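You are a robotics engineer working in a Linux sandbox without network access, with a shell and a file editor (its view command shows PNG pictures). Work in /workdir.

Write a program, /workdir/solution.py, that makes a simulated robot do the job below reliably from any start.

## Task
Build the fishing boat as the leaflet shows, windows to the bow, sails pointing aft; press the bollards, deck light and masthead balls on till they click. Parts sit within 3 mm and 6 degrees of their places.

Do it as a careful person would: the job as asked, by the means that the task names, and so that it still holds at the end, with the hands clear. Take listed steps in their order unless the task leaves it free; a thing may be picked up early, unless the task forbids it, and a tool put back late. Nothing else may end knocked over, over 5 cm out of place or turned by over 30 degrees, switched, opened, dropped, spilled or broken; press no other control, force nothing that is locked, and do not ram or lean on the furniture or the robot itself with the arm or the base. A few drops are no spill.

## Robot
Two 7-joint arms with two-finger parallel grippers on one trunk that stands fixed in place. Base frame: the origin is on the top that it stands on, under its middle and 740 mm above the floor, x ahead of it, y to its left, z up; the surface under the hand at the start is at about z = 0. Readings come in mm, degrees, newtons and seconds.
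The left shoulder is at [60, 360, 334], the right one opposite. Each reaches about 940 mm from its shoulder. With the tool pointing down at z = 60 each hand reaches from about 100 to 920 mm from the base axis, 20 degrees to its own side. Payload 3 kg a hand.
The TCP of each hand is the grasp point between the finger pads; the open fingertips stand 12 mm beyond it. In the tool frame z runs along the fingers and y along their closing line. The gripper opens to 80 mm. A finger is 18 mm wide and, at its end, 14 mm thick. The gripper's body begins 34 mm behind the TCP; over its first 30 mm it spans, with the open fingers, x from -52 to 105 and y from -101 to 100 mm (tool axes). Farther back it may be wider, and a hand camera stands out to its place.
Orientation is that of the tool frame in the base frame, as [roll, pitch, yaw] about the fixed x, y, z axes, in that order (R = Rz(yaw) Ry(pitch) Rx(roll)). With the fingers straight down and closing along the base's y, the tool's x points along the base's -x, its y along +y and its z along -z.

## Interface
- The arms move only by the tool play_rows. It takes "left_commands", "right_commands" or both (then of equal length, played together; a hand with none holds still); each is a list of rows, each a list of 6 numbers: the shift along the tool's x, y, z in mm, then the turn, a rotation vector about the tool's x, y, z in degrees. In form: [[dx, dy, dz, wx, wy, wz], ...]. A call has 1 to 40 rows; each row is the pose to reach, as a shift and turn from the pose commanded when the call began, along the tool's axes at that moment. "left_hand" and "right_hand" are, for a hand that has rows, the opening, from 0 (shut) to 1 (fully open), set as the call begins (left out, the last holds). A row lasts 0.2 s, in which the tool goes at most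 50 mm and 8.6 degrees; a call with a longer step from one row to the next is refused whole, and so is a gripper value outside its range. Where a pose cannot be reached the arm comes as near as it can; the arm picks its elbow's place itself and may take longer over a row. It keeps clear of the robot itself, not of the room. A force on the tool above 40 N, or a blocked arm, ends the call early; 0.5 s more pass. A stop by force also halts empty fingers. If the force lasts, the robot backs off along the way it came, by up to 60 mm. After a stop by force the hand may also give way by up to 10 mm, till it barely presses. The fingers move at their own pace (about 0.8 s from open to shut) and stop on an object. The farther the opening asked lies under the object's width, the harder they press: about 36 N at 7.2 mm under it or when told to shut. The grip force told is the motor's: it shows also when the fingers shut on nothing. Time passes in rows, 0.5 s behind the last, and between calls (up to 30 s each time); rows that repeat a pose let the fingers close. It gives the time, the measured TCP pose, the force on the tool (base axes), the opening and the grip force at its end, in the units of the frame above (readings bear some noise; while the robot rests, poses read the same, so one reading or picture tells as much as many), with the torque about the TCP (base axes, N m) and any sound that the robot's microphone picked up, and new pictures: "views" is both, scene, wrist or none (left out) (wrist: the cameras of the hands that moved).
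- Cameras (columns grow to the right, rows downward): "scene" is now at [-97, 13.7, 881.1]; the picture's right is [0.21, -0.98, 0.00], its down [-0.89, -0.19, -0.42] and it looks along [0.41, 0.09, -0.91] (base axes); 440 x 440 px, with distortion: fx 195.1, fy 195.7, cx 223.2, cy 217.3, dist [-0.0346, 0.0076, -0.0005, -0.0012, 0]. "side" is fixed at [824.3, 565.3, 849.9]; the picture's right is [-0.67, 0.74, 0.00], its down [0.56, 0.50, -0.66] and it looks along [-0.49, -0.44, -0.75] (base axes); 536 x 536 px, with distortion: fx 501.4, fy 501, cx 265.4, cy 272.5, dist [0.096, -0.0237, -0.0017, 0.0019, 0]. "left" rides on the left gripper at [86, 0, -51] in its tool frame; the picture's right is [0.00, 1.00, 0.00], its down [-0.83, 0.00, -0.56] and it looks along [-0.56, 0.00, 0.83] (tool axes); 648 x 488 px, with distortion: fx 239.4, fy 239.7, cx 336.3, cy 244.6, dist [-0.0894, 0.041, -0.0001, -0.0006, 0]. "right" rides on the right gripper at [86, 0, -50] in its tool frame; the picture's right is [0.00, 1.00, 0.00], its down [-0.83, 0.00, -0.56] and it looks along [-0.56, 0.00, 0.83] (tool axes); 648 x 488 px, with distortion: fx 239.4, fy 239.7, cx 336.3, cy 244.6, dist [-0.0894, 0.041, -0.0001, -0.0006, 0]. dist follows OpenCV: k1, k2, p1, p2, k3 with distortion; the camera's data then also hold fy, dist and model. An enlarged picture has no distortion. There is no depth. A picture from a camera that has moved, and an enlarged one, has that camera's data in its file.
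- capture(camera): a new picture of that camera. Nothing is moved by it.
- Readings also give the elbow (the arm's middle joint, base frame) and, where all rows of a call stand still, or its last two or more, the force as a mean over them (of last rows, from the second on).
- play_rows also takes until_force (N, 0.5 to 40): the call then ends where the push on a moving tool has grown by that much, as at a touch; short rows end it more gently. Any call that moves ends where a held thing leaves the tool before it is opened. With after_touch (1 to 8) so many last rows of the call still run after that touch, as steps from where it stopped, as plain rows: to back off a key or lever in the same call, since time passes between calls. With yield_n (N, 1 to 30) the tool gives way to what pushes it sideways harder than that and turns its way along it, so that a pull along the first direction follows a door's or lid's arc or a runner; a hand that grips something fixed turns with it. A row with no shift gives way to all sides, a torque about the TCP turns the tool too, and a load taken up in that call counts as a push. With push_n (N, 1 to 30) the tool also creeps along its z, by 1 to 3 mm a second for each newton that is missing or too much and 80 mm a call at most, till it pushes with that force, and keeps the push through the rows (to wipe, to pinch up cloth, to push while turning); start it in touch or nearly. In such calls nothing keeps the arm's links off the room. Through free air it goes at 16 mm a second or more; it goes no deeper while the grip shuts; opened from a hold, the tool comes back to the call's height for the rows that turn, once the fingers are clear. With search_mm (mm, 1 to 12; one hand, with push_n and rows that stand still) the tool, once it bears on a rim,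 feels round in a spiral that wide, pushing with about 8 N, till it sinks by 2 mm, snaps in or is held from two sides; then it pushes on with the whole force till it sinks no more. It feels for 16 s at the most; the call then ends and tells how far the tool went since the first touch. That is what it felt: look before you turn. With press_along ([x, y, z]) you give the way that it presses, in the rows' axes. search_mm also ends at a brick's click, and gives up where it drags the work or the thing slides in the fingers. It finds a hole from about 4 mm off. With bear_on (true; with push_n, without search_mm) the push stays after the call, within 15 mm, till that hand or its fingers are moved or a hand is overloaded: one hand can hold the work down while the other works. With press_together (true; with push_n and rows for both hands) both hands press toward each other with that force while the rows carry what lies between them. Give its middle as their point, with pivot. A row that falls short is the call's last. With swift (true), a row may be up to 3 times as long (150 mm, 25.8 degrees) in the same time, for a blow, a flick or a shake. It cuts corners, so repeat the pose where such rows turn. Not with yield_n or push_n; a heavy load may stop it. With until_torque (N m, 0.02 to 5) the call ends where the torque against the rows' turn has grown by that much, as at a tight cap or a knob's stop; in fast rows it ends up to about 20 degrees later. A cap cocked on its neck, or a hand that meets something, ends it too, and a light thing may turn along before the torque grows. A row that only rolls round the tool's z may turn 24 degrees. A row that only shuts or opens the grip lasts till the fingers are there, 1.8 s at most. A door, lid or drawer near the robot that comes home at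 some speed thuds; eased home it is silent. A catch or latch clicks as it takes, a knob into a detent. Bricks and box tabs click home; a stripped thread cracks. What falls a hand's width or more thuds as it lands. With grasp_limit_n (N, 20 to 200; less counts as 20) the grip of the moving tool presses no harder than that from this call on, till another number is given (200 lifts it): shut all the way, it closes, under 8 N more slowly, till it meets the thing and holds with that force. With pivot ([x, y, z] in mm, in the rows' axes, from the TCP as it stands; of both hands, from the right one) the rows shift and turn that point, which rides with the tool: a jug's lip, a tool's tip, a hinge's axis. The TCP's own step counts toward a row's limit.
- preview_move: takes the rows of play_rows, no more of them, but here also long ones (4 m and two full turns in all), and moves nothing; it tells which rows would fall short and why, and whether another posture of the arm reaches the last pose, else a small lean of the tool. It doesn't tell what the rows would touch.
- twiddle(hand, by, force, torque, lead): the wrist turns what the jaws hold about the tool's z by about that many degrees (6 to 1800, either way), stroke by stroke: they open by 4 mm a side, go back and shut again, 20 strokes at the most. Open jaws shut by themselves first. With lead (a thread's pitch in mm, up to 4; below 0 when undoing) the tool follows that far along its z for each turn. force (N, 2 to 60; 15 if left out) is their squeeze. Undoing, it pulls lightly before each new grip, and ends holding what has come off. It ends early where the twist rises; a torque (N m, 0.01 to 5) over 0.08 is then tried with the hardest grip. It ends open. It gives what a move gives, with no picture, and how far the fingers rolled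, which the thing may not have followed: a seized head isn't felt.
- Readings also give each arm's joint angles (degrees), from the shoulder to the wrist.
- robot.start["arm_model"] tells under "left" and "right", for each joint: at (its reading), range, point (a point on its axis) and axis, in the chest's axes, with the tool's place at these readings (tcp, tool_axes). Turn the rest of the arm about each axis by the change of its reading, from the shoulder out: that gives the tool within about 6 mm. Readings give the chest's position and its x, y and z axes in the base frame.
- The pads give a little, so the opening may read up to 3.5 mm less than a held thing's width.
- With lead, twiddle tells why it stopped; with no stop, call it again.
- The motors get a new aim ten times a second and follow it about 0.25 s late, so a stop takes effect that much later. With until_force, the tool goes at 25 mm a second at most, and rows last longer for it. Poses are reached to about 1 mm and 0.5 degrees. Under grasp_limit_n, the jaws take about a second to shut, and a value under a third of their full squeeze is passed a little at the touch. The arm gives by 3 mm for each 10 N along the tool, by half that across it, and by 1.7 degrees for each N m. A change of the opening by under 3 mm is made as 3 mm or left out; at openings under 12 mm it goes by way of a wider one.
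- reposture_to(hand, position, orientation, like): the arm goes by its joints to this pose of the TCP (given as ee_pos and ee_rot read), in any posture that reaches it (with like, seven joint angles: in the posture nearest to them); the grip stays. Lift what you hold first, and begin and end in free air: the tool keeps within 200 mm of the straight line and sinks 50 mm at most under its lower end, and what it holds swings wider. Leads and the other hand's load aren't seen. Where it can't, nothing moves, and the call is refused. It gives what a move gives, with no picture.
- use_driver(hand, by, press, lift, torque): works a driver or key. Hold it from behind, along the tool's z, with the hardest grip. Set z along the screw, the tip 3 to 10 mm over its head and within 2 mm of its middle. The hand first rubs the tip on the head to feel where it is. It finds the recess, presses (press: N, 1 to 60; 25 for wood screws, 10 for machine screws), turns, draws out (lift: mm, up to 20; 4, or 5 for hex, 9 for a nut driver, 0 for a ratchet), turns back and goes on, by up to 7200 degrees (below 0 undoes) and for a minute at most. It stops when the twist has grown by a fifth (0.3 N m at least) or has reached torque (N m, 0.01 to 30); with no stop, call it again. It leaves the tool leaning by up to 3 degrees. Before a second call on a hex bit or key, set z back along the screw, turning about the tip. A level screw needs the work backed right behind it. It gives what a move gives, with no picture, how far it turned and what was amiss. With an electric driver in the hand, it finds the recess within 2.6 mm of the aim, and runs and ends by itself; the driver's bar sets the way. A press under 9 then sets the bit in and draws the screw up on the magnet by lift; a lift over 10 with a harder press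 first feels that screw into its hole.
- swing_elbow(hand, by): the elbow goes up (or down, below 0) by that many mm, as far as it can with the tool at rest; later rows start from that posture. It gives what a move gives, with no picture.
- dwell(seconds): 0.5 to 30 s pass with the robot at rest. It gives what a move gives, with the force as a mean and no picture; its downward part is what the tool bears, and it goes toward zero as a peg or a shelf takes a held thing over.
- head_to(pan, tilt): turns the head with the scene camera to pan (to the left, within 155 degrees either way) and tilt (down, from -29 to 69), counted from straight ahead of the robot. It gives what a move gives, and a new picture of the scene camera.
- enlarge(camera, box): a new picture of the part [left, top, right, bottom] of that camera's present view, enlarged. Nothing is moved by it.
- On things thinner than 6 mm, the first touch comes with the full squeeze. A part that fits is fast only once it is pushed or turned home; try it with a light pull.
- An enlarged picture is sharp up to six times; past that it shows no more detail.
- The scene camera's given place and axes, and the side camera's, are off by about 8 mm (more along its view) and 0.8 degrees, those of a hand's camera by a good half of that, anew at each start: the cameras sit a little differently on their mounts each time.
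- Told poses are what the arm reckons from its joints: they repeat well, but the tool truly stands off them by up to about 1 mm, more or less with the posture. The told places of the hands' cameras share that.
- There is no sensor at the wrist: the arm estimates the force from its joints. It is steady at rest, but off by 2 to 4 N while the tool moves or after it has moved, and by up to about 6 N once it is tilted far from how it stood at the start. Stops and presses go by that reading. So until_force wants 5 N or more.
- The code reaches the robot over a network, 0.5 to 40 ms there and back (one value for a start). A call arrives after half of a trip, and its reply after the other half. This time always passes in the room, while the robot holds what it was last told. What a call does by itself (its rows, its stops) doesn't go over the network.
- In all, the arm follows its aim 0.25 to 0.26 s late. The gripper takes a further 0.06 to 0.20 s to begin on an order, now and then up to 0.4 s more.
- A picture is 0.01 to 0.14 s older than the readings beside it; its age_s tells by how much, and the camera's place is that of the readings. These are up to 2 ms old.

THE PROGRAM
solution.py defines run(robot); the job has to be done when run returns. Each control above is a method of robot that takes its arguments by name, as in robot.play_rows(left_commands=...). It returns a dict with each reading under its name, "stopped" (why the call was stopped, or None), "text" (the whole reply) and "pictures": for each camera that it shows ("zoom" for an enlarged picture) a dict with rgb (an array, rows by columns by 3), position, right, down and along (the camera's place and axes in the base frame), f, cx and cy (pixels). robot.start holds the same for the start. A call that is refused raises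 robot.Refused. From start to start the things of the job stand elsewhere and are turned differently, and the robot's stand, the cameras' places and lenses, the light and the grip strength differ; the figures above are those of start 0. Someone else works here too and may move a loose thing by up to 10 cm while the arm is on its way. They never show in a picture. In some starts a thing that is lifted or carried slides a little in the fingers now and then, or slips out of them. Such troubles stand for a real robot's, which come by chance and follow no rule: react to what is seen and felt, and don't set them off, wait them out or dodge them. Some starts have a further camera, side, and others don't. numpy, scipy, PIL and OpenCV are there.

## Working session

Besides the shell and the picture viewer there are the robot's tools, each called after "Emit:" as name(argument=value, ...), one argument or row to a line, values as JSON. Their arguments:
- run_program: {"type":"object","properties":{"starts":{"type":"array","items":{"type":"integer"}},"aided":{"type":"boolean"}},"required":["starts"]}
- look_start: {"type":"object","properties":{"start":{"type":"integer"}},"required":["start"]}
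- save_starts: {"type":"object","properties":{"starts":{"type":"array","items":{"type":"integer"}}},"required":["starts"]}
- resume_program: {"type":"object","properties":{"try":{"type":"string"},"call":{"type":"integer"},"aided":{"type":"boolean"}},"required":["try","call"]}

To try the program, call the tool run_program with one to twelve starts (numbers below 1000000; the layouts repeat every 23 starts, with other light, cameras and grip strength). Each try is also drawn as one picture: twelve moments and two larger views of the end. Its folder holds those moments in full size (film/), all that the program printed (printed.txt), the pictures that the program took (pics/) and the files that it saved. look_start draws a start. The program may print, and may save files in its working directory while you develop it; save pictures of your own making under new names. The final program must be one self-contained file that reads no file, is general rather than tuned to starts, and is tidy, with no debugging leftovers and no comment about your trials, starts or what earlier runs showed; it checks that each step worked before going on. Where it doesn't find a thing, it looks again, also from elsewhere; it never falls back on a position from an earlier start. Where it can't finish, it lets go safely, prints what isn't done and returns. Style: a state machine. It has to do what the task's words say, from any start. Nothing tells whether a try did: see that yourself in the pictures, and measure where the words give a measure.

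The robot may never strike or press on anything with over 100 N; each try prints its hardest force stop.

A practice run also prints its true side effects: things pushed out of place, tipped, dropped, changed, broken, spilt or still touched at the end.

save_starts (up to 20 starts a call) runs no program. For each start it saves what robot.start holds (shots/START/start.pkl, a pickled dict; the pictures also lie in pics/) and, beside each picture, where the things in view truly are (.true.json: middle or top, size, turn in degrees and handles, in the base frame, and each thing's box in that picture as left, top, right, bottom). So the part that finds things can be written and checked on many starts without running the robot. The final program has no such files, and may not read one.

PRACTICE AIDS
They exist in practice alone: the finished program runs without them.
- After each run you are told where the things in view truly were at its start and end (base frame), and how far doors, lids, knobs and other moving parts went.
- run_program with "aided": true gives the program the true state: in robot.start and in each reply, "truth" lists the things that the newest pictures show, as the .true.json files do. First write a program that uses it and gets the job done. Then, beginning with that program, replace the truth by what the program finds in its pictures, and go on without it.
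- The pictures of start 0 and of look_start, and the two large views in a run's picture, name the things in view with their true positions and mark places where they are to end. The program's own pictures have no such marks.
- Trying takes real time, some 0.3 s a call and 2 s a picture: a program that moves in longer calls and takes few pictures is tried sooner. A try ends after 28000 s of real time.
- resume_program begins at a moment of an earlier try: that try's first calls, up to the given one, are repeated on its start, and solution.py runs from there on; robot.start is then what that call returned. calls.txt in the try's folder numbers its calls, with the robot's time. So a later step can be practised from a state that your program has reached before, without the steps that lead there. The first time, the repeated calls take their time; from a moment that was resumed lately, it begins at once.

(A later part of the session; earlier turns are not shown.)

```bash
cd /workdir && cat src/j_builder.py
```

```text
# ---------------------------------------------------------------- the job

MID_LOOK = 35.0         # an empty hand takes a second look this high over its grip
LAST_LOOK = 3.0         # a held part gets a last look this high over its peg
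TRIAL_PRESS, GENTLE_PRESS, FIRM_PRESS = 9.0, 15.0, 29.0     # N: on a rim, against rubbing, and to make a part click
# Where to feel for a peg, from its measured place: along the camera's view, where that is least sure, and across.
FEELERS = ((0, 0), (1.7, 0), (-1.7, 0), (0, 1.7), (0, -1.7), (3.4, 0), (-3.4, 0), (0, 0))
TOLERANCES = (2.5, 4.0)     # how proud (mm) and how turned (degrees) a fitted part may look
ATTEMPTS = 40           # how often one step may look round, plan or recover


class State(enum.Enum):
    LOOK_ROUND = enum.auto()
    CALIBRATE = enum.auto()
    SEARCH = enum.auto()
    PLAN = enum.auto()
    APPROACH = enum.auto()
    TAKE = enum.auto()
    CARRY = enum.auto()
    SET_ASIDE = enum.auto()
    SIGHT = enum.auto()
    AIM = enum.auto()
    SET_ON = enum.auto()
    PRESS = enum.auto()
    LIFT_OFF = enum.auto()
    LET_GO = enum.auto()
    PUSH_HOME = enum.auto()
    CHECK = enum.auto()
    RECOVER = enum.auto()
    GIVE_UP = enum.auto()
    FINISH = enum.auto()
    DONE = enum.auto()


class Builder:
    """The state machine. Each state is a method that returns the next state."""

    def __init__(self, robot):
        self.world = World(robot.start)
        self.hands = {arm: Hand(robot, self.world, arm) for arm in self.world.arms}
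        self.planner = Planner(self.world)
        self.scout = Scout(robot, self.world)
        self.scout.measure_table(self.scout.head_view(robot.start["pictures"]["scene"]), 250)
        self.uncalibrated = list(self.hands.values())
        self.todo = list(STEPS)
        self.cramped = None         # the steps whose parts have to be set aside ahead of their turn
        self.attempts = 0           # at the present step
        self.feelers = []           # the offsets that are left to try for its peg
        self.unchecked = False      # its part has been let go on the boat
        self.pushes = 0             # how often the fingertips have pressed on it since
        self.trouble = None         # the latest thing that went wrong
        self.hints = []             # where lost parts may well be: (point, how far round it)
        self.overview = None        # the head's picture of the table
        self.transfer = None        # the plan for the part in work
        self.hand = None            # the hand that carries it out
        self.views = []             # close views of the part before it is gripped
        self.seat = None            # where the part is to end, as last measured

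    def run(self, state=State.LOOK_ROUND):
        while state is not State.DONE:
            if state in (State.LOOK_ROUND, State.PLAN, State.RECOVER):
                self.attempts += 1
                state = state if self.attempts <= ATTEMPTS else State.GIVE_UP
            try:
                state = getattr(self, state.name.lower())()
            except Trouble as trouble:
                self.trouble, state = trouble, State.RECOVER

    @property
    def step(self):
        return self.todo[0]

    @property
    def part(self):
        return self.transfer.part

    def park(self, hand, posture=None):
        for rest in self.planner.rests(hand.arm) if posture is None else [posture]:
            if self.world.arm_room(hand.arm, rest, hand.arm.spheres, [hand.load])[0] > -LEEWAY:
                return hand.travel(rest)
        raise Blocked(f"no place to park the {hand.name} arm")

    def go(self, reach, idle):
        """Parks the other arm and travels to the reach, which is not tried again if that fails."""
        try:
            self.park(self.hands[self.world.other(reach.arm)], idle)
            self.hands[reach.arm].travel(reach.posture)
        except Blocked:
            self.world.refused[reach.arm].append(reach.posture)
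            raise
        return self.hands[reach.arm]

    def go_best(self, find_reach, hands=None):
        """Sends the hand with the cheapest reach there; returns that hand, or None if neither has a reach."""
        options = []
        for hand in hands or [hand for hand in self.hands.values() if not hand.load]:
            for idle in self.planner.idles(hand.arm):
                reach = find_reach(hand.arm, idle)
                if reach:
                    options.append((reach.cost + self.planner.parking(hand.arm, idle), reach, idle))
                    break
        return self.go(*min(options, key=lambda option: option[0])[1:]) if options else None

    def go_and_look(self, point, distance, hands=None, **how):
        return self.go_best(lambda arm, idle: self.planner.viewpoint(arm, point, distance, idle=idle, **how), hands)

    def look_round(self):
        """With the arms out of the way, the head finds the hull, the rack and the leaflet."""
        for hand in self.hands.values():
            self.park(hand)
        self.overview = self.scout.head_zoom()
        if not self.scout.find_furniture(self.overview):
            raise Trouble("the hull, the rack or the leaflet is not to be seen")
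        self.scout.measure_table(self.overview, 250)
        self.world.unknown = min(self.world.unknown, 110.0)
        return State.CALIBRATE if self.uncalibrated else State.SEARCH

    def calibrate(self):
        """One hand learns how its camera sits, from three views of the hull."""
        hand, hull = self.uncalibrated[0], self.world.hull.pose
        middle = carry(hull, DECK * UP)
        hull_views, finger_views = [], []
        for side in ((-1, 0), (0.4, -hand.arm.side), (0.4, hand.arm.side)):
            if self.go_and_look(middle, 240, [hand], slants=(20, 10), side=side, skip=[self.world.hull]):
                hull_views.append(self.scout.wide(hand))
                finger_views.append(hand.look(hand.pose[:3, 3], 62))
        hull = calibrate(hand, hull, hull_views, finger_views) if len(hull_views) > 1 else None
        if hull is None:
            raise Trouble(f"the {hand.name} camera's pictures of the hull don't agree")
        if len(self.uncalibrated) == len(self.hands):
            self.scout.realign(self.overview, hull)
        self.uncalibrated.remove(hand)
        self.scout.scan(hand)
        if self.uncalibrated:
            return State.CALIBRATE
        self.scout.note_bare(self.overview)
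        return State.SEARCH

    def search(self):
        """Looks at one more piece of the table, till every part has been found."""
        if all(part.pose is not None for part in self.world.parts.values()):
            if self.world.unknown:
                self.scout.map_clutter()
            self.hints = []
            return State.PLAN
        spots = [(point, 25.0) for point, radius in self.scout.spots(self.overview) if radius < 65 and not self.hints]
        target = self.scout.next_target([*self.hints, *spots, (self.world.hull.pose[:3, 3], 300.0)])
        if target is None:
            self.scout.start_over()
            self.attempts += ATTEMPTS // 4
            raise Trouble("a part is nowhere to be seen")
        hand = self.go_and_look(target, 350)
        if hand and not self.scout.scan(hand):
            return State.LOOK_ROUND
        return State.SEARCH

    def miss(self, part, point, reach):
        """Notes that a part has to be looked for round a point."""
        part.local = part.parent = None
        self.hints.append((point, reach))
        self.scout.start_over()
        return State.SEARCH

    def next_transfer(self):
        """What brings the job on: saving a part from being boxed in, the step itself, or making the step possible."""
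        planner, part, bare = self.planner, self.world.parts[self.step], self.scout.cells[self.scout.bare]
        if self.cramped is None:
            self.cramped = [step for step in self.todo[1:] if planner.boxed_in(self.todo, step, bare)]
        for step in self.cramped:
            transfer = step in self.todo and planner.staging(self.todo, step, bare)
            if transfer:
                self.cramped.remove(step)
                return transfer
        transfer = planner.transfer(part, planner.seats(self.step))
        for step in sorted(self.todo, key=lambda step: gap(self.world.parts[step].pose, part.pose)):
            if not transfer and not step.racked and gap(self.world.parts[step].pose, part.pose) < 150:
                transfer = planner.staging(self.todo, step, bare)
        return transfer

    def plan(self):
        if not self.todo:
            return State.FINISH
        if self.hand and self.hand.load:
            self.transfer.place = None
            return State.CARRY
        if self.unchecked:
            return State.CHECK
        self.transfer = self.next_transfer()
        if not self.transfer:
            self.world.forget_refusals()
            self.attempts += ATTEMPTS // 4
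            raise Trouble(f"no way to bring the {self.step.name} to its place")
        self.hand = self.hands[self.transfer.pick.arm]
        return State.APPROACH

    def approach(self):
        """Goes to where the part is expected, and makes sure that it still lies there."""
        hand, part, transfer, hold = self.hand, self.part, self.transfer, self.transfer.hold
        planned = transfer.pick.pose @ inverse(hold["stance"])
        self.go(transfer.pick, transfer.idle)
        hand.release(hold["opening"])
        if not self.scout.scan(hand):
            return State.LOOK_ROUND
        if part.pose is not None and gap(part.pose, planned) > 15:
            return State.SEARCH
        view = part.pose is not None and self.scout.find_again(hand, part)
        if not view:
            return self.miss(part, planned[:3, 3], 100.0)
        found = aligned(part.kind, part.pose, planned)
        room = self.planner.hand_room((found @ hold["stance"])[None], APPROACH, hold["opening"], [part])[0]
        if gap(found, planned) > 6 or angle(found, planned) > 8 or room <= -LEEWAY:
            return State.SEARCH
        part.put(found, part.parent)
        self.views = [view]
        return State.TAKE

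    def take(self):
        """Comes down round the part in two stages, measuring it at each, then grips and lifts it."""
        hand, part, hold = self.hand, self.part, self.transfer.hold
        pose, parent, top = part.pose, part.parent, hand.pose[2, 3]
        hand.dive()
        for height, pace in ((MID_LOOK, 12), (0.0, 5)):
            if not hand.glide(shifted(pose @ hold["stance"], height * UP), pace, until_force=10):
                self.world.refused[hand.arm].append(self.transfer.pick.posture)
                raise Blocked("the fingers didn't get round the part")
            self.views.append(self.scout.close_view(hand, part))
            pose, share = self.scout.triangulate(self.views, part, pose)
            if share < 0.25:
                raise Trouble("the part is not where it was")
        if not hand.grasp(part, pose, hold):
            hand.release(hold["opening"])
            raise Trouble("the grip missed the part")
        if not hand.withdraw(**({"until_force": 14} if parent else {})):
            hand.way_out = top
            hand.glide(pose @ hand.grip, 5, until_force=10)
            hand.let_go(hold["opening"], pose, parent)
            raise Blocked("the part didn't come free")
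        return State.CARRY

    def replan_place(self, choices):
        """Finds a new way to put the part down, as it now sits in the fingers."""
        transfer = self.transfer
        transfer.hold["grip"] = self.hand.grip
        idles = [transfer.idle, *self.planner.idles(self.hand.arm)]
        for targets in choices:
            for drop, idle in itertools.product((0, 2, 4, 8, 12) if targets.aside else (0, 2, 4), idles):
                place = self.planner.placing(self.hand.arm, self.part, transfer.hold, targets.raised(drop), idle)
                if place:
                    transfer.targets, transfer.place, transfer.idle = targets.raised(drop), place, idle
                    return
        self.world.forget_refusals()
        raise Trouble("no way to put the part down")

    def free_spots(self):
        return self.planner.free_spots(self.part, self.scout.cells[self.scout.bare])

    def carry(self):
        """Brings the held part over its target, and looks how it sits in the fingers."""
        transfer = self.transfer
        if transfer.place is None:
            self.replan_place([self.planner.seats(self.step), self.free_spots()][transfer.targets.aside:])
        self.go(transfer.place, transfer.idle)
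        self.scout.measure_grip(self.hand)
        if self.has_slid():
            return State.PLAN
        self.feelers = list(FEELERS)
        return State.SET_ASIDE if transfer.targets.aside else State.SIGHT

    def has_slid(self):
        """Whether the part sits so differently in the fingers that the plan no longer holds."""
        transfer, grip, index = self.transfer, self.hand.grip, self.transfer.place.index
        room = self.planner.hand_room(transfer.targets.poses[[index]] @ grip, transfer.targets.heights[index],
                                      transfer.hold["width"] + RELEASE_PLAY, [self.part])[0]
        return room <= -LEEWAY or gap(transfer.hold["grip"], grip) > 6 or angle(transfer.hold["grip"], grip) > 7

    def set_aside(self):
        """Lowers the part on to the table, to take it anew from there."""
        hand, part, transfer = self.hand, self.part, self.transfer
        rest = transfer.targets.poses[transfer.place.index]
        hand.dive()
        hand.glide(shifted(rest, 7 * UP) @ hand.grip, 5, until_force=8)
        hand.glide(shifted(rest, -1 * UP) @ hand.grip, 1.5, until_force=6)
        if gap(part.pose, rest) > 6:
            raise Trouble("something lies where the part was to be set down")
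        hand.let_go(transfer.hold["width"] + RELEASE_PLAY, rest)
        self.scout.tumbled.add(part.kind)
        return State.PLAN

    def sight(self):
        """Measures the seat from above. A ball would hide its masthead, so the hand draws back from that."""
        hand, top = self.hand, self.hand.pose[2, 3]
        if self.step.kind is BALL:
            hand.glide(hand.pose @ frame(18 * CAMERA_MOUNT[:3, 1]), 10, until_force=10)
        wide = self.scout.wide(hand)
        if self.scout.track(wide, self.world.hull) is False:
            return State.LOOK_ROUND
        self.seat = self.scout.measure_seat(hand, self.step, wide)
        hand.way_out = top
        return State.AIM

    def seated_tool(self, height):
        """The tool's pose with the held part that high over its seat."""
        return aligned(self.part.kind, self.seat, self.part.pose) @ frame(height * UP) @ self.hand.grip

    def height(self):
        """How high the held part is over its seat."""
        return (inverse(self.seat) @ self.part.pose)[2, 3]

    def last_height(self):
        """How high over its seat the held part is to be let go."""
        target = self.transfer.targets.poses[self.transfer.place.index]
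        return max(target[2, 3] - self.seat[2, 3], 0) + 0.6

    def aim(self):
        """Brings the held part close over its peg, looking again at how it sits in the fingers."""
        hand, across = self.hand, self.hand.pose[:3, 1]
        feeler = np.dot(self.feelers.pop(0), [np.cross(across, UP), across])
        for _ in range(3):
            if not hand.glide(shifted(self.seated_tool(self.step.slide + LAST_LOOK), feeler), 8, until_force=14):
                self.world.refused[hand.arm].append(self.transfer.place.posture)
                raise Blocked(f"something is in the way over the {self.step.name}'s place")
            self.scout.measure_grip(hand)
            if self.has_slid():
                hand.withdraw()
                return State.PLAN
            if gap(hand.pose, shifted(self.seated_tool(self.height()), feeler)) < 0.7:
                break
        hand.tare()
        return State.PRESS if self.step.kind.clicks else State.SET_ON

    def sink(self, height, pace):
        """Goes down along the peg till the held part is that high over its seat, or meets something."""
        self.hand.glide(shifted(self.hand.pose, (height - self.height()) * self.seat[:3, 2]), pace, until_force=7)

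    def bear_down(self, force, travel):
        """Presses on the held part, and looks whether it has given way in the fingers instead."""
        self.hand.press(force, travel)
        if not self.hand.clicked:
            self.scout.measure_grip(self.hand, pressed=True)

    def lower(self, height, pace):
        """Brings the held part down to that height, pressing gently where it rubs; tells whether it got there."""
        for _ in range(4):
            self.sink(height, pace)
            stop = self.height()
            if stop > height + 1:
                self.bear_down(GENTLE_PRESS, min(stop - height, 5))
            if self.height() < height + 1 or self.height() > stop - 3:
                break
        return self.height() < height + 2.5

    def set_on(self):
        """Slides the part down its peg, slowly at first."""
        end = self.last_height()
        if self.lower(max(self.step.slide - 4.5, end), 1.5) and (self.lower(end, 4) or self.height() < end + 10):
            return State.LET_GO
        return State.LIFT_OFF

    def press(self):
        """Presses the held part on: lightly till it is past the rim of its peg, and only then firmly."""
        self.sink(self.last_height() + 1, 1.5)
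        for force, depth in ((TRIAL_PRESS if self.feelers else FIRM_PRESS, 2.5), (FIRM_PRESS, 4)):
            self.bear_down(force, self.height() + 1.2)
            if self.hand.clicked:
                break
            if self.height() > self.step.slide - depth:
                return State.LIFT_OFF
        return State.LET_GO

    def lift_off(self):
        """The part has met the rim of its peg: lifts it, to try a little to the side."""
        self.hand.withdraw()
        if not self.feelers:
            raise Trouble(f"the {self.step.name} doesn't go on")
        return State.SIGHT

    def let_go(self):
        seat = aligned(self.part.kind, self.seat, self.world.hull.pose)
        self.unchecked, self.pushes = True, 0
        self.hand.let_go(self.transfer.hold["width"] + RELEASE_PLAY, seat, self.world.hull)
        return State.CHECK

    def push_home(self):
        """Presses the part on with the shut fingertips."""
        self.pushes += 1
        hand = self.go_best(lambda arm, idle: self.planner.prod(arm, self.part, idle))
        if hand:
            self.hand = hand
            hand.release(0)
            self.scout.track(self.scout.wide(hand), self.world.hull)
            hand.dive()
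            hand.clicked = False
            way = carry(self.part.pose, (self.part.shape.high[2] + 5) * UP) - carry(hand.pose, FINGERTIP * UP)
            hand.glide(shifted(hand.pose, way), 5, until_force=7)
            hand.tare()
            hand.press(FIRM_PRESS if self.step.kind.clicks else GENTLE_PRESS, 15)
            hand.withdraw()
        return State.CHECK

    def faults(self, step):
        """How far a step's part stands proud of its seat, and by how much it is turned."""
        local = self.world.parts[step].local
        return local[2, 3] - step.seat[2], abs(wrap(yaw_of(local), step.kind.period)) if step.kind.period else 0

    def look_from_abeam(self, part, distance):
        """Takes a free hand to where its camera sees a part on the boat from the side; returns the view, or None."""
        hull = self.world.hull.pose
        side = hull[:2, 1] * np.sign(part.local[1, 3].round(-1) or -hull[:2, 1] @ hull[:2, 3])
        hand = self.go_and_look(carry(part.pose, part.shape.middle), distance, slants=(40, 30, 50, 20), side=side,
                                skip=[part])
        if hand:
            self.scout.track(self.scout.wide(hand), self.world.hull)
            return self.scout.close_view(hand, part, 14)
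        return None

    def inspect(self):
        """Measures the part on the boat, from a second side where one picture leaves doubt; tells whether it is there."""
        step, part = self.step, self.part
        views = [self.scout.close_view(self.hand, part, 14)]
        sighting = self.scout.measure_fitted(views, step)
        unsure = step.kind.windows and facing(views, step.kind, part.pose) < 0.3
        if unsure or not sighting.credible or np.greater(self.faults(step), TOLERANCES).any():
            view = self.look_from_abeam(part, 200)
            sighting = self.scout.measure_fitted([*views, view], step) if view else sighting
        return sighting.cover > 0.3 and sighting.share > 0.3

    def check(self):
        """A part is in its place once it has clicked, or is seen there. Else it is pressed, taken anew or looked for."""
        step, part = self.step, self.part
        if not (step.kind.clicks and self.hand.clicked):
            if not self.inspect():
                self.unchecked = False
                return self.miss(part, part.pose[:3, 3], 150.0)
            proud, turned = np.greater(self.faults(step), TOLERANCES)
            if self.pushes < 2 and (proud or step.kind.clicks):
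                return State.PUSH_HOME
            if turned or self.faults(step)[0] > 5:
                self.unchecked = False
                return State.PLAN
        part.local = frame(step.seat, yaw_of(part.local))
        self.todo.pop(0)
        self.unchecked, self.attempts = False, 0
        self.world.forget_refusals()
        return State.PLAN

    def free_hands(self):
        """Gets the hands into free air, noting a part that has slipped out."""
        if isinstance(self.trouble, Slipped) and self.trouble.hand.load:
            hand = self.trouble.hand
            self.scout.tumbled.add(hand.load.kind)
            self.miss(hand.load, hand.pose[:3, 3], 80.0)
            hand.load = None
        for hand in self.hands.values():
            hand.withdraw()

    def recover(self):
        """Picks the job up from what is known."""
        self.free_hands()
        return State.LOOK_ROUND if self.uncalibrated else State.SEARCH

    def give_up(self):
        """Puts down what is held: on a free spot if it can, else on what lies under the hand."""
        hand = self.hand
        with contextlib.suppress(Trouble):
            self.free_hands()
            if hand and hand.load:
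                self.replan_place([self.free_spots()])
                self.go(self.transfer.place, self.transfer.idle)
                self.set_aside()
        with contextlib.suppress(Trouble):
            if hand and hand.load:
                hand.dive()
                hand.glide(shifted(hand.pose, -hand.pose[2, 3] * UP), 12, until_force=8)
                hand.let_go(hand.opening + RELEASE_PLAY, hand.load.pose)
        print(f"Not done: {', '.join(step.name for step in self.todo)} ({self.trouble}).")
        return State.FINISH

    def finish(self):
        for hand in self.hands.values():
            with contextlib.suppress(Trouble):
                self.park(hand)
        return State.DONE


def run(robot):
    Builder(robot).run()
```

```bash
cd /workdir && cat src/i_scout.py
```

```text
# ---------------------------------------------------------------- finding things

ON_TABLE = (3, 3, 0, 0, 0, 4)       # how freely a fit may move a thing that rests on the table
RAKE = 1.4                          # about how many degrees a mast leans aft under its sail


@dataclass
class Sighting:
    """A pose found in a picture, with how well the colours (cover) and the edges (share) agree."""

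    kind: Kind
    pose: np.ndarray
    cover: float
    share: float

    @property
    def score(self):
        return self.cover + self.share

    @property
    def credible(self):
        return self.cover > 0.4 and self.share > 0.3 and self.score > 0.95


def settle(view, kind, matches, tries=3):
    """Fits the edges for the best few colour matches that differ in their turn; the best Sighting."""
    sightings, taken = [], []
    for cover, pose in matches:
        if cover < max(0.25, matches[0][0] - 0.2) or len(taken) == tries:
            break
        if all(np.linalg.norm(spin_of(inverse(other) @ pose)) > 25 for other in taken):
            taken.append(pose)
            upright_round = not kind.period and lean_of(pose) % 180 < 1
            spread = np.multiply(ON_TABLE, [1, 1, 1, 1, 1, not upright_round])
            pose, share = refine([view], kind.shape, pose, spread, about=kind.shape.middle)
            sightings.append(Sighting(kind, pose, cover, share))
    return max(sightings, key=lambda sighting: sighting.score, default=Sighting(kind, matches[0][1], 0.0, 0.0))


def ringed(view, sighting):
    """How much of what the picture shows close round a sighting is bare table."""
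    shape, middle = sighting.kind.shape, carry(sighting.pose, sighting.kind.shape.middle)
    rim = view.ground(view.project(carry(sighting.pose, shape.corners)), middle[2]) - middle
    ways = circle(1, 0, count=48)
    ring = middle + ways * ((rim @ ways.T).max(0)[:, None] + 3)
    ring = ring[view.shows(ring, view.screens, 3)]
    return (view.sample(view.mask("table"), ring).sum() + 1) / (len(ring) + 2)


def coverage(views, kind, pose):
    """How much of what the pictures would show of a part in that pose has its colours."""
    points, coloured = carry(pose, kind.shape.surface(2.5)), []
    for view in views:
        coloured += list(view.sample(view.mask(*kind.colours), points[view.shows(points, view.screens, 0.5)]))
    return sum(coloured) / (len(coloured) + 5)


def facing(views, kind, pose):
    """Above 0 where the pictures show a part's windows as in that pose, below 0 where they show it end for end."""
    vote = 0.0
    for view, (middle, normal), way in itertools.product(views, kind.windows, (1, -1)):
        placed = pose @ frame(yaw=90 - 90 * way)
        points = carry(placed, middle + np.cross(normal, grid(*[(-2, 2)] * 3)))
        frontal = max(unit(view.eye - points[0]) @ placed[:3, :3] @ normal - 0.15, 0)
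        walled = view.sample(view.mask(kind.colours[0]), points)
        vote += way * frontal * np.mean(view.shows(points, view.screens, 1) * (1 - 2 * walled))
    return vote


def faced(views, part, pose):
    """The pose, turned end for end if the part's windows say so; in doubt, the way that it was known to stand."""
    known = 0 if part.pose is None else 0.1 * pose[:3, 0] @ part.pose[:3, 0]
    return pose @ frame(yaw=180) if part.kind.windows and facing(views, part.kind, pose) + known < 0 else pose


def examine(view, kind, point, reach, tumbled=False):
    """The best Sighting of a part of that kind whose middle is seen about where the point is."""
    best, pixel = None, view.project(point)
    for rest, period in kind.rests if tumbled else kind.rests[:1 + kind.topples]:
        at = view.ground(pixel, carry(rest, kind.shape.middle)[2]) * [1, 1, 0]
        poses = [frame(at, yaw) @ rest for yaw in np.arange(0, period or 1, 6)]
        sighting = settle(view, kind, sweep(view, kind.shape, kind.colours, poses, reach), 4)
        if best is None or sighting.score > best.score + 0.12:
            best = sighting
        if best.score > 1.7:
            break
    return best


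class Scout:
    """Keeps the world up to date from the cameras' pictures."""

    def __init__(self, robot, world):
        self.robot, self.world = robot, world
        self.axes = np.arange(-100.0, 900, 10), np.arange(-850.0, 850, 10)
        self.cells = grid(*self.axes, [0.0])
        self.seen = np.zeros(len(self.cells), bool)     # cells of the table that a camera has had in free view
        self.bare = np.zeros(len(self.cells), bool)     # those that showed the table's own colour
        self.searched = np.zeros(len(self.cells), bool)     # those that a hand's camera has seen from near by
        self.strangers = []                             # spots that were looked at closely and are no part
        self.tumbled = set()                            # the kinds of parts that may lie any way up
        self.head_correction = np.eye(4)

    def balanced(self, view, green=TABLE_GREEN):
        """Balances a wide picture by the table in it."""
        some = self.cells[::7][self.world.on_table(self.cells[::7], 80)]
        some = some[view.shows(some, self.world.screens(), 10)]
        return view.balance(np.median(view.sample(view.rgb, some), 0) if len(some) > 25 else green)

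    def head_view(self, picture):
        view = View(picture, self.head_correction)
        view.robot = [self.world.beads(arm) for arm in self.world.arms]
        return self.balanced(view)

    def head_zoom(self):
        """The table as the head sees it, enlarged."""
        whole = View(self.robot.start["pictures"]["scene"])
        (near, right), (far, left) = self.world.table
        pixels = whole.project(grid([near + 100, far], [right - 40, left + 40], [0.0]))
        size = whole.size * min(1, np.max(np.ptp(pixels, axis=0) / whole.size))
        corner = np.clip((pixels.min(0) + pixels.max(0) - size) / 2, 0, whole.size - size)
        box = np.r_[corner, corner + size].round().astype(int).tolist()
        return self.head_view(self.robot.enlarge(camera="scene", box=box)["pictures"]["zoom"])

    def measure_table(self, view, reach):
        """Moves the table's far, left and right edges to where its colour ends, if that shows in the picture."""
        table, screens = self.world.table, self.world.screens()
        for corner, axis in ((1, 0), (1, 1), (0, 1)):
            across = table[corner, axis] + (2 * corner - 1) * span(reach, 2)
            along = np.arange(table[0, 1 - axis] + 100, table[1, 1 - axis] - 30, 15)
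            points = grid(along, across, [0.0])[:, [1 - axis, axis, 2]].reshape(len(along), -1, 3)
            green = view.sample(view.mask("table"), points) & view.frames(points, 3)
            green = ndimage.binary_opening(green, np.ones((1, 10)))
            last = len(across) - 1 - green[:, ::-1].argmax(1)
            lines = np.flatnonzero(last < len(across) - 5)
            lines = lines[view.shows(points[lines, last[lines] + 4], screens, 6)]
            ends = across[last[lines]]
            alike = np.abs(ends[:, None] - ends) < 7
            if len(ends) and alike.sum(1).max() >= 7:
                table[corner, axis] = np.median(ends[alike[alike.sum(1).argmax()]])

    def find_furniture(self, view):
        """Finds the hull, the leaflet and the rack anywhere on the table; tells whether all three were there."""
        world = self.world
        middle = np.r_[world.table.mean(0), 0]
        for thing, yaws in ((world.hull, span(177, 6)), (world.leaflet, span(40, 4)), (world.rack, span(177, 6))):
            known = [other for other in (world.hull, world.leaflet) if other.pose is not None and other is not thing]
            view.screens = [(other.shape, other.pose) for other in known]
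            at = middle
            for reach in (500, 40):
                matches = sweep(view, thing.shape, thing.kind.colours, [frame(at, yaw) for yaw in yaws], reach)
                at = matches[0][1][:3, 3]
            sighting = settle(view, thing.kind, matches)
            if not sighting.credible:
                return False
            thing.put(sighting.pose)
        world.rack.put(max((world.rack.pose @ frame(yaw=yaw) for yaw in (0, 180)), key=self.rack_likeness(view)))
        return True

    def rack_likeness(self, view):
        """A measure of how well the rack, with what it holds, agrees with the picture in a given pose."""
        riders = self.world.riders(self.world.rack)

        def likeness(pose):
            on_rack = [np.eye(4), *(rider.local for rider in riders[1:])]
            return fit([(view, rider.shape) for rider in riders],
                       lambda x: [inverse(view.pose) @ pose @ nudge(x) @ local for local in on_rack],
                       (3, 3, 1e-3, 1e-3, 1e-3, 2), (3, 2))[1]

        return likeness

    def realign(self, view, hull):
        """Takes the hull's pose as a hand's camera has measured it, and corrects the head's findings by that."""
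        error = (hull[:3, 3] - self.world.hull.pose[:3, 3]) * [1, 1, 0]
        view.pose = shifted(view.pose, error)
        self.head_correction = inverse(view.told) @ view.pose
        self.world.hull.put(hull)
        self.world.table += error[:2]
        for thing in (self.world.rack, self.world.leaflet):
            thing.put(shifted(thing.pose, error))

    def track(self, view, thing):
        """Measures one of the large things anew. None: too little of it is in view; else whether it was there."""
        view.screens = self.world.screens([thing])
        points = carry(thing.pose, Sight(view, thing.shape, inverse(view.pose) @ thing.pose).points)
        if len(points) < 100 or np.sqrt(np.linalg.eigvalsh(np.cov(points[:, :2].T))[0]) < 18:
            return None
        before = refine([view], thing.shape, thing.pose, np.zeros(6), (2,))[1]
        pose = search(view, thing.shape, [thing.pose @ frame(yaw=yaw) for yaw in span(2, 1)],
                      grid(span(14, 2), span(14, 2), [0.0]))
        pose, share = refine([view], thing.shape, pose, ON_TABLE, (4, 3, 2))
        evidence = share * len(points)
        if share > max(0.45, before + 0.1) and (evidence > 0.8 * thing.evidence or (share > 0.65 and evidence > 250)):
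            thing.put(pose)
            thing.evidence = evidence
        thing.evidence = max(thing.evidence, before * len(points))
        return max(share, before) > 0.3

    def note_bare(self, view):
        """Notes which cells the picture shows bare; returns those that it shows from well above."""
        rays = self.cells - view.eye
        shown = np.flatnonzero(np.linalg.norm(rays[:, :2], axis=1) < -1.2 * rays[:, 2])
        shown = shown[view.shows(self.cells[shown], self.world.screens(self.world.clutter), 6)]
        self.seen[shown] = True
        self.bare[shown] |= view.sample(view.mask("table"), self.cells[shown])
        return shown

    def next_target(self, hints):
        """The point of the table that is most worth a look, or None once all of it has been searched.

        hints: (point, how far round it a missing part may well be).
        """
        world = self.world
        left = np.flatnonzero(~self.searched & world.on_table(self.cells, 20) & (self.cells[:, 0] > 0))
        left = left[~screened(4000 * UP, self.cells[left], world.screens(), 8)]
        if not len(left):
            return None
        worth = np.zeros(len(self.cells))
        for point, reach in hints:
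            worth[left] += reach ** -2 / (1 + (np.linalg.norm(self.cells[left] - point * [1, 1, 0], axis=1) / reach) ** 4)
        worth *= np.where(self.bare, 1, 5)
        worth = ndimage.gaussian_filter(worth.reshape(len(self.axes[0]), -1), 7).ravel()
        target = self.cells[left[worth[left].argmax()]]
        self.searched |= np.linalg.norm(self.cells - target, axis=1) < 45
        return target

    def start_over(self):
        """Forgets where it has looked."""
        self.searched[:] = False
        self.strangers = []

    def map_clutter(self):
        """Takes what covers the table and is nothing known for an obstacle, and trusts the rest to be free."""
        world = self.world
        covered = np.flatnonzero(self.seen & ~self.bare & world.on_table(self.cells, 15))
        covered = covered[~screened(4000 * UP, self.cells[covered], world.screens(world.clutter), 22)]
        image = np.isin(np.arange(len(self.cells)), covered).reshape(len(self.axes[0]), -1)
        labels, count = ndimage.label(ndimage.binary_opening(image, np.ones((3, 3))))
        world.clutter = []
        for label in range(1, count + 1):
            points = (self.cells[labels.ravel() == label, None, :2] + grid([-8, 8], [-8, 8])).reshape(-1, 2)
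            outline = cv2.convexHull(points.astype(np.float32))[:, 0]
            world.clutter.append(fixture([prism(outline, 0, min(110.0, 1.5 * np.ptp(points, axis=0).max()))]))
        world.unknown = 0.0

    def loose(self, hand=None):
        """The parts that are not on the rack, on the boat or in that hand."""
        return [part for part in self.world.parts.values()
                if part.parent is None and (hand is None or part is not hand.load)]

    def forget_moved(self, view, hand):
        """Forgets the place of a loose part where the picture shows the bare table instead."""
        for part in self.loose(hand):
            if part.pose is not None and np.linalg.norm(part.pose[:3, 3] - view.eye) < 450:
                points = carry(part.pose, (part.shape.corners + part.shape.middle) / 2)
                shown = view.shows(points, self.world.screens([part]), 3)
                if shown.mean() > 0.7 and view.sample(view.mask("table"), points[shown]).mean() > 0.8:
                    part.local = None

    def spots(self, view):
        """Patches of a part's size that are neither table nor anything known, the largest first: (point, radius)."""
        foreign = ~view.mask("table")[::2, ::2]
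        where = np.argwhere(foreign)
        points = view.ground(2.0 * where[:, ::-1])
        rays = points - view.eye
        asked = (np.linalg.norm(rays[:, :2], axis=1) < -1.6 * rays[:, 2]) & self.world.on_table(points, 8)
        asked[asked] = view.shows(points[asked], self.world.screens(), 3.5)
        foreign[tuple(where.T)] = asked
        labels, count = ndimage.label(ndimage.binary_dilation(foreign))
        found = []
        for label in range(1, count + 1):
            pixels = 2.0 * np.argwhere(foreign & (labels == label))[:, ::-1]
            points = view.ground(pixels, 12.0)
            point = (points.min(0) + points.max(0)) / 2
            pixel = 2 * (point - view.eye) @ view.pose[:3, 2] / view.focal[0]
            breadth = pixel + 4 * np.sqrt(abs(np.linalg.eigvalsh(np.cov(points[:, :2].T, bias=True))[0]))
            radius = np.linalg.norm(points - point, axis=1).max()
            if len(points) * pixel ** 2 > 45 and breadth > 7 and radius < 95 and view.within(pixels, 6).all():
                found.append((point, radius))
        return sorted(found, key=lambda spot: -spot[1])

    def identify(self, hand, point, radius):
        """Looks closely at a spot, and notes the part that lies there; tells whether there was one."""
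        view = hand.look(point, 1.1 * radius + 12)
        view.screens = self.world.screens([*self.loose(hand), *self.world.clutter])
        around = point + grid(span(radius + 2, 1), span(radius + 2, 1), [0.0])
        around = around[view.shows(around, self.world.screens(self.world.clutter))]
        sightings = [examine(view, kind, point, 6 + max(0.4 * kind.shape.radius, radius - 0.7 * kind.shape.radius),
                             kind in self.tumbled)
                     for kind in dict.fromkeys(part.kind for part in self.loose(hand))
                     if view.sample(view.mask(kind.colours[0]), around).sum() > 25]
        best = max(sightings, key=lambda sighting: sighting.score, default=None)
        if best is None or not best.credible or ringed(view, best) < 0.6:
            return False

        def doubt(part):
            """It is the part known to lie there, else a missing one, else the nearest, which has been moved."""
            return 12 if part.pose is None else gap(part.pose, best.pose)

        part = min((part for part in self.loose(hand) if part.kind is best.kind), key=doubt)
        if doubt(part) < 140:
            part.put(faced([view], part, best.pose))
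        return doubt(part) < 140

    def wide(self, hand):
        view = self.balanced(hand.look(), hand.green)
        hand.green = view.green
        return view

    def scan(self, hand, view=None):
        """Takes in what a hand's camera shows; tells whether the hull and the rack still stand where they stood."""
        world = self.world
        view = view or self.wide(hand)
        steady = [self.track(view, thing) for thing in (world.hull, world.rack, world.leaflet)]
        if False in steady[:2]:
            return False
        self.measure_table(view, 40)
        self.forget_moved(view, hand)
        tried = list(self.strangers)
        spots = self.spots(view)
        while spots:
            point, radius = spots.pop(0)
            if all(np.linalg.norm(point - other) + abs(radius - size) > 8 + size / 4 for other, size in tried):
                tried.append((point, radius))
                if not self.identify(hand, point, radius):
                    self.strangers.append((point, radius))
                elif radius > 20:
                    spots = self.spots(view)
        shown = self.note_bare(view)
        self.searched[shown] |= self.bare[shown]
        return True

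    def close_view(self, hand, part, margin=8.0):
        """An enlarged picture of a part, with everything else as screens."""
        view = hand.look(carry(part.pose, part.shape.corners), margin)
        view.screens = self.world.screens([part, *self.world.clutter])
        return view

    def find_again(self, hand, part):
        """Measures a part from close by; returns the view, or None, forgetting its place, if it isn't there."""
        view = self.close_view(hand, part, 16)
        if part.parent is None:
            sighting = examine(view, part.kind, carry(part.pose, part.shape.middle), 12, part.kind in self.tumbled)
            pose, found = faced([view], part, sighting.pose), sighting.credible
        else:
            turns_ = [part.pose @ frame(yaw=yaw) for yaw in span(24 if part.kind.period else 0, 3)]
            pose = search(view, part.shape, turns_, grid(span(4, 0.5), span(4, 0.5), [0.0]))
            pose, share = refine([view], part.shape, pose, (1, 1, 0.3, 1, 1, 3 if part.kind.period else 0))
            found = share > 0.35
        if not found:
            part.local = part.parent = None
            return None
        part.put(pose, part.parent)
        return view

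    @staticmethod
    def triangulate(views, part, pose):
        """A part's pose, height included, from views at several distances; and the share of edges that agree."""
        turn = 3 if part.kind.period or lean_of(pose) > 45 else 0
        lean = 0.05 if part.parent is None else 1.0
        pose, _ = refine(views, part.shape, pose, (1.5, 1.5, 1, lean, lean, turn), (8, 5, 3, 2, 2), part.shape.middle)
        return pose, refine(views[-1:], part.shape, pose, (0.7, 0.7, 0.7, 0, 0, 0), (8, 4, 2))[1]

    def measure_grip(self, hand, pressed=False):
        """Looks at the held part, since it may have sagged or swung between the pads, or been pressed up.

        A small part that has slid towards the camera looks much as if it had sagged, which is far likelier.
        """
        view, part = self.close_view(hand, hand.load), hand.load
        shape, before = part.shape, part.pose
        pads = view.tool @ PAD_MIDDLE
        level = unit(np.cross(pads[:3, 1], UP))
        pads[:3, :3] = np.c_[level, pads[:3, 1], np.cross(level, pads[:3, 1])]
        size, lever = min(shape.radius / 40, 1) ** 2, max(0.4, shape.radius / 45)
        swings, slides = span(20 * size, 1 / lever), grid(span(8 * size, 0.5), [0], span(5, 0.5) + (4.5 if pressed else -3))
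        odds = 1 / (1 + 0.04 * np.hypot(np.hypot(slides[:, 0] / size, 0.5 * slides[:, 2]), lever * swings[:, None] / size))
        poses = [pads @ frame(rotation=spin([0, swing, 0])) @ inverse(pads) @ before for swing in swings]
        spread = (0.4 * size, 0.5, 0.4, 0.5 * size, size, (0.01, 2, 0.5)[len(part.kind.widths) if part.kind.period else 0])
        fits = []
        for pose, widths in (before, (4, 3, 2)), (search(view, shape, poses, slides @ pads[:3, :3].T, odds), (6, 4, 3, 2)):
            x, share = fit([(view, shape)], lambda y: [inverse(view.pose) @ pads @ nudge(y) @ inverse(pads) @ pose],
                           spread, widths)
            fits.append((pads @ nudge(x) @ inverse(pads) @ pose, share))
        pose, share = fits[1] if fits[1][1] > max(fits[0][1] + 0.08, 0.4) else fits[0]
        hand.grip = inverse(pose) @ view.tool
        hand.stand(view.tool)
        return fits

    def measure_seat(self, hand, step, wide):
        """The pose in which the held part will sit, from the hull or from the part that is to carry it."""
        world = self.world
        view = hand.look(carry(world.hull.pose, np.add(step.seat, step.slide * UP)), 0.6 * step.kind.shape.radius + 20)
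        wide.screens = view.screens = world.screens([world.hull])
        hull, _ = refine([wide], HULL.shape, world.hull.pose, (2, 2, 1, 0.1, 0.1, 1), (3, 2, 2), step.seat)
        hull, _ = refine([view], HULL.shape, hull, (0.3, 0.3, 0, 0, 0, 0), (4, 3, 2))
        world.hull.put(hull)
        if step.on:
            carrier = world.parts[step.on]
            if step.kind is BALL:
                self.measure_lean(view, step.on)
            wide.screens = view.screens = world.screens([carrier])
            spread = (0.5, 0.5, 0.3, 0.1, 0.1, 2) if carrier.kind.period else (0.2, 0.2, 0.1, 0.7, 0.7, 0)
            carrier.put(refine([wide, view], carrier.shape, carrier.pose, spread, (10, 7, 5, 3, 2, 2))[0], world.hull)
        return world.seat(step)

    def measure_lean(self, view, mast):
        """Finds how far its sail's weight has pulled a mast aft, in the play of the socket."""
        world, sail = self.world, next(step for step in STEPS if step.on is mast and step.racked)
        bottom = sail.seat[2] - mast.seat[2]
        shape = rigged_mast_shape(bottom, bottom + sail.kind.shape.high[2])
        view.screens = world.screens([world.parts[mast], world.parts[sail]])
        leans = grid(span(2.25, 0.75), span(2.25, 0.75), [0.0])
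        poses = [world.hull.pose @ frame(mast.seat, rotation=spin(lean - [0, RAKE, 0])) for lean in leans]
        pose = search(view, shape, poses, grid(span(0.8, 0.4), span(0.8, 0.4), [0.0]),
                      1 / (1 + 0.04 * np.linalg.norm(leans, axis=1, keepdims=True)))
        pose, _ = refine([view], shape, pose, (0.3, 0.3, 0.1, 0.5, 0.5, 0), (5, 3, 2))
        world.parts[mast].put(pose, world.hull)
        world.parts[sail].put(pose @ frame(bottom * UP, yaw_of(world.parts[sail].local)), world.hull)

    def measure_fitted(self, views, step):
        """Fits a part on the boat to the pictures: in its seat, unless it clearly stands proud or turned."""
        part, kind = self.world.parts[step], step.kind
        seat = aligned(kind, self.world.seat(step), part.pose)
        yaws, heights = span(180 if kind.period == 360 else 0, 3), np.arange(0, min(step.slide, 25) + 2, 0.5)
        odds = 1 / (1 + np.hypot(0.01 * heights, np.minimum(0.004 * np.abs(yaws), 0.05)[:, None]))
        sightings = []
        for pose in seat, search(views[-1], kind.shape, [seat @ frame(yaw=yaw) for yaw in yaws],
                                 np.outer(heights, UP), odds):
            pose, _ = refine(views, kind.shape, pose, (0.4, 0.4, 0.5, 0.4, 0.4, 2 if kind.period else 0))
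            share = np.mean([refine([view], kind.shape, pose, (0.4, 0.4, 0.2, 0, 0, 0), (4, 2))[1] for view in views])
            sightings.append(Sighting(kind, pose, coverage(views, kind, pose), share))
        best = sightings[1] if sightings[1].score > sightings[0].score + 0.15 else sightings[0]
        part.put(faced(views, part, best.pose), self.world.hull)
        return best


def calibrate(hand, hull, hull_views, finger_views):
    """Finds how the hand's camera truly sits, from pictures of the hull and of the open fingers.

    Returns the hull's pose, or None if the pictures don't agree.
    """
    seen = []
    for view in hull_views:
        matches = sweep(view, HULL.shape, HULL.colours, [hull @ frame(yaw=yaw) for yaw in span(6, 2)], 40)
        pose = search(view, HULL.shape, [matches[0][1] @ frame(yaw=yaw) for yaw in span(2, 1)],
                      grid(span(10, 2), span(10, 2), span(8, 4)))
        seen.append(inverse(view.pose) @ refine([view], HULL.shape, pose, (5, 5, 5, 1, 1, 2))[0])
    start = hull_views[0].pose @ seen[0]
    start = frame(start[:3, 3] * [1, 1, 0], yaw_of(start))

    def hulls(x):
        return [inverse(view.told @ nudge(x)) @ start @ nudge(x[6:]) for view in hull_views]

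    def fingers(x):
        return [inverse(hand.mount @ nudge(x)) @ frame(x[12:15]) @ pose for pose in finger_poses(80 + x[15])]

    def misses(x):
        corners = HULL.shape.corners[::25]
        return np.concatenate([x / spread, *((carry(a, corners) - carry(b, corners)).ravel() for a, b in zip(hulls(x), seen))])

    spread = np.array([6, 6, 6, 1, 1, 1, 10, 10, 0.7, 0.1, 0.1, 3, 0.35, 0.35, 0.35, 0.4])
    x = least_squares(misses, np.zeros(len(spread)), loss="soft_l1").x
    for view in finger_views:
        view.robot = []
    pairs = [(view, HULL.shape) for view in hull_views] + [(view, FINGER) for view in finger_views for _ in range(2)]
    x, share = fit(pairs, lambda y: hulls(y) + fingers(y) * len(finger_views), spread, (6, 5, 4, 3, 2, 2), x)
    if share < 0.4:
        return None
    hand.correction, hand.mount = nudge(x), frame(-x[12:15]) @ hand.mount
    pose = start @ nudge(x[6:])
    return frame(pose[:3, 3] * [1, 1, 0], yaw_of(pose))
```

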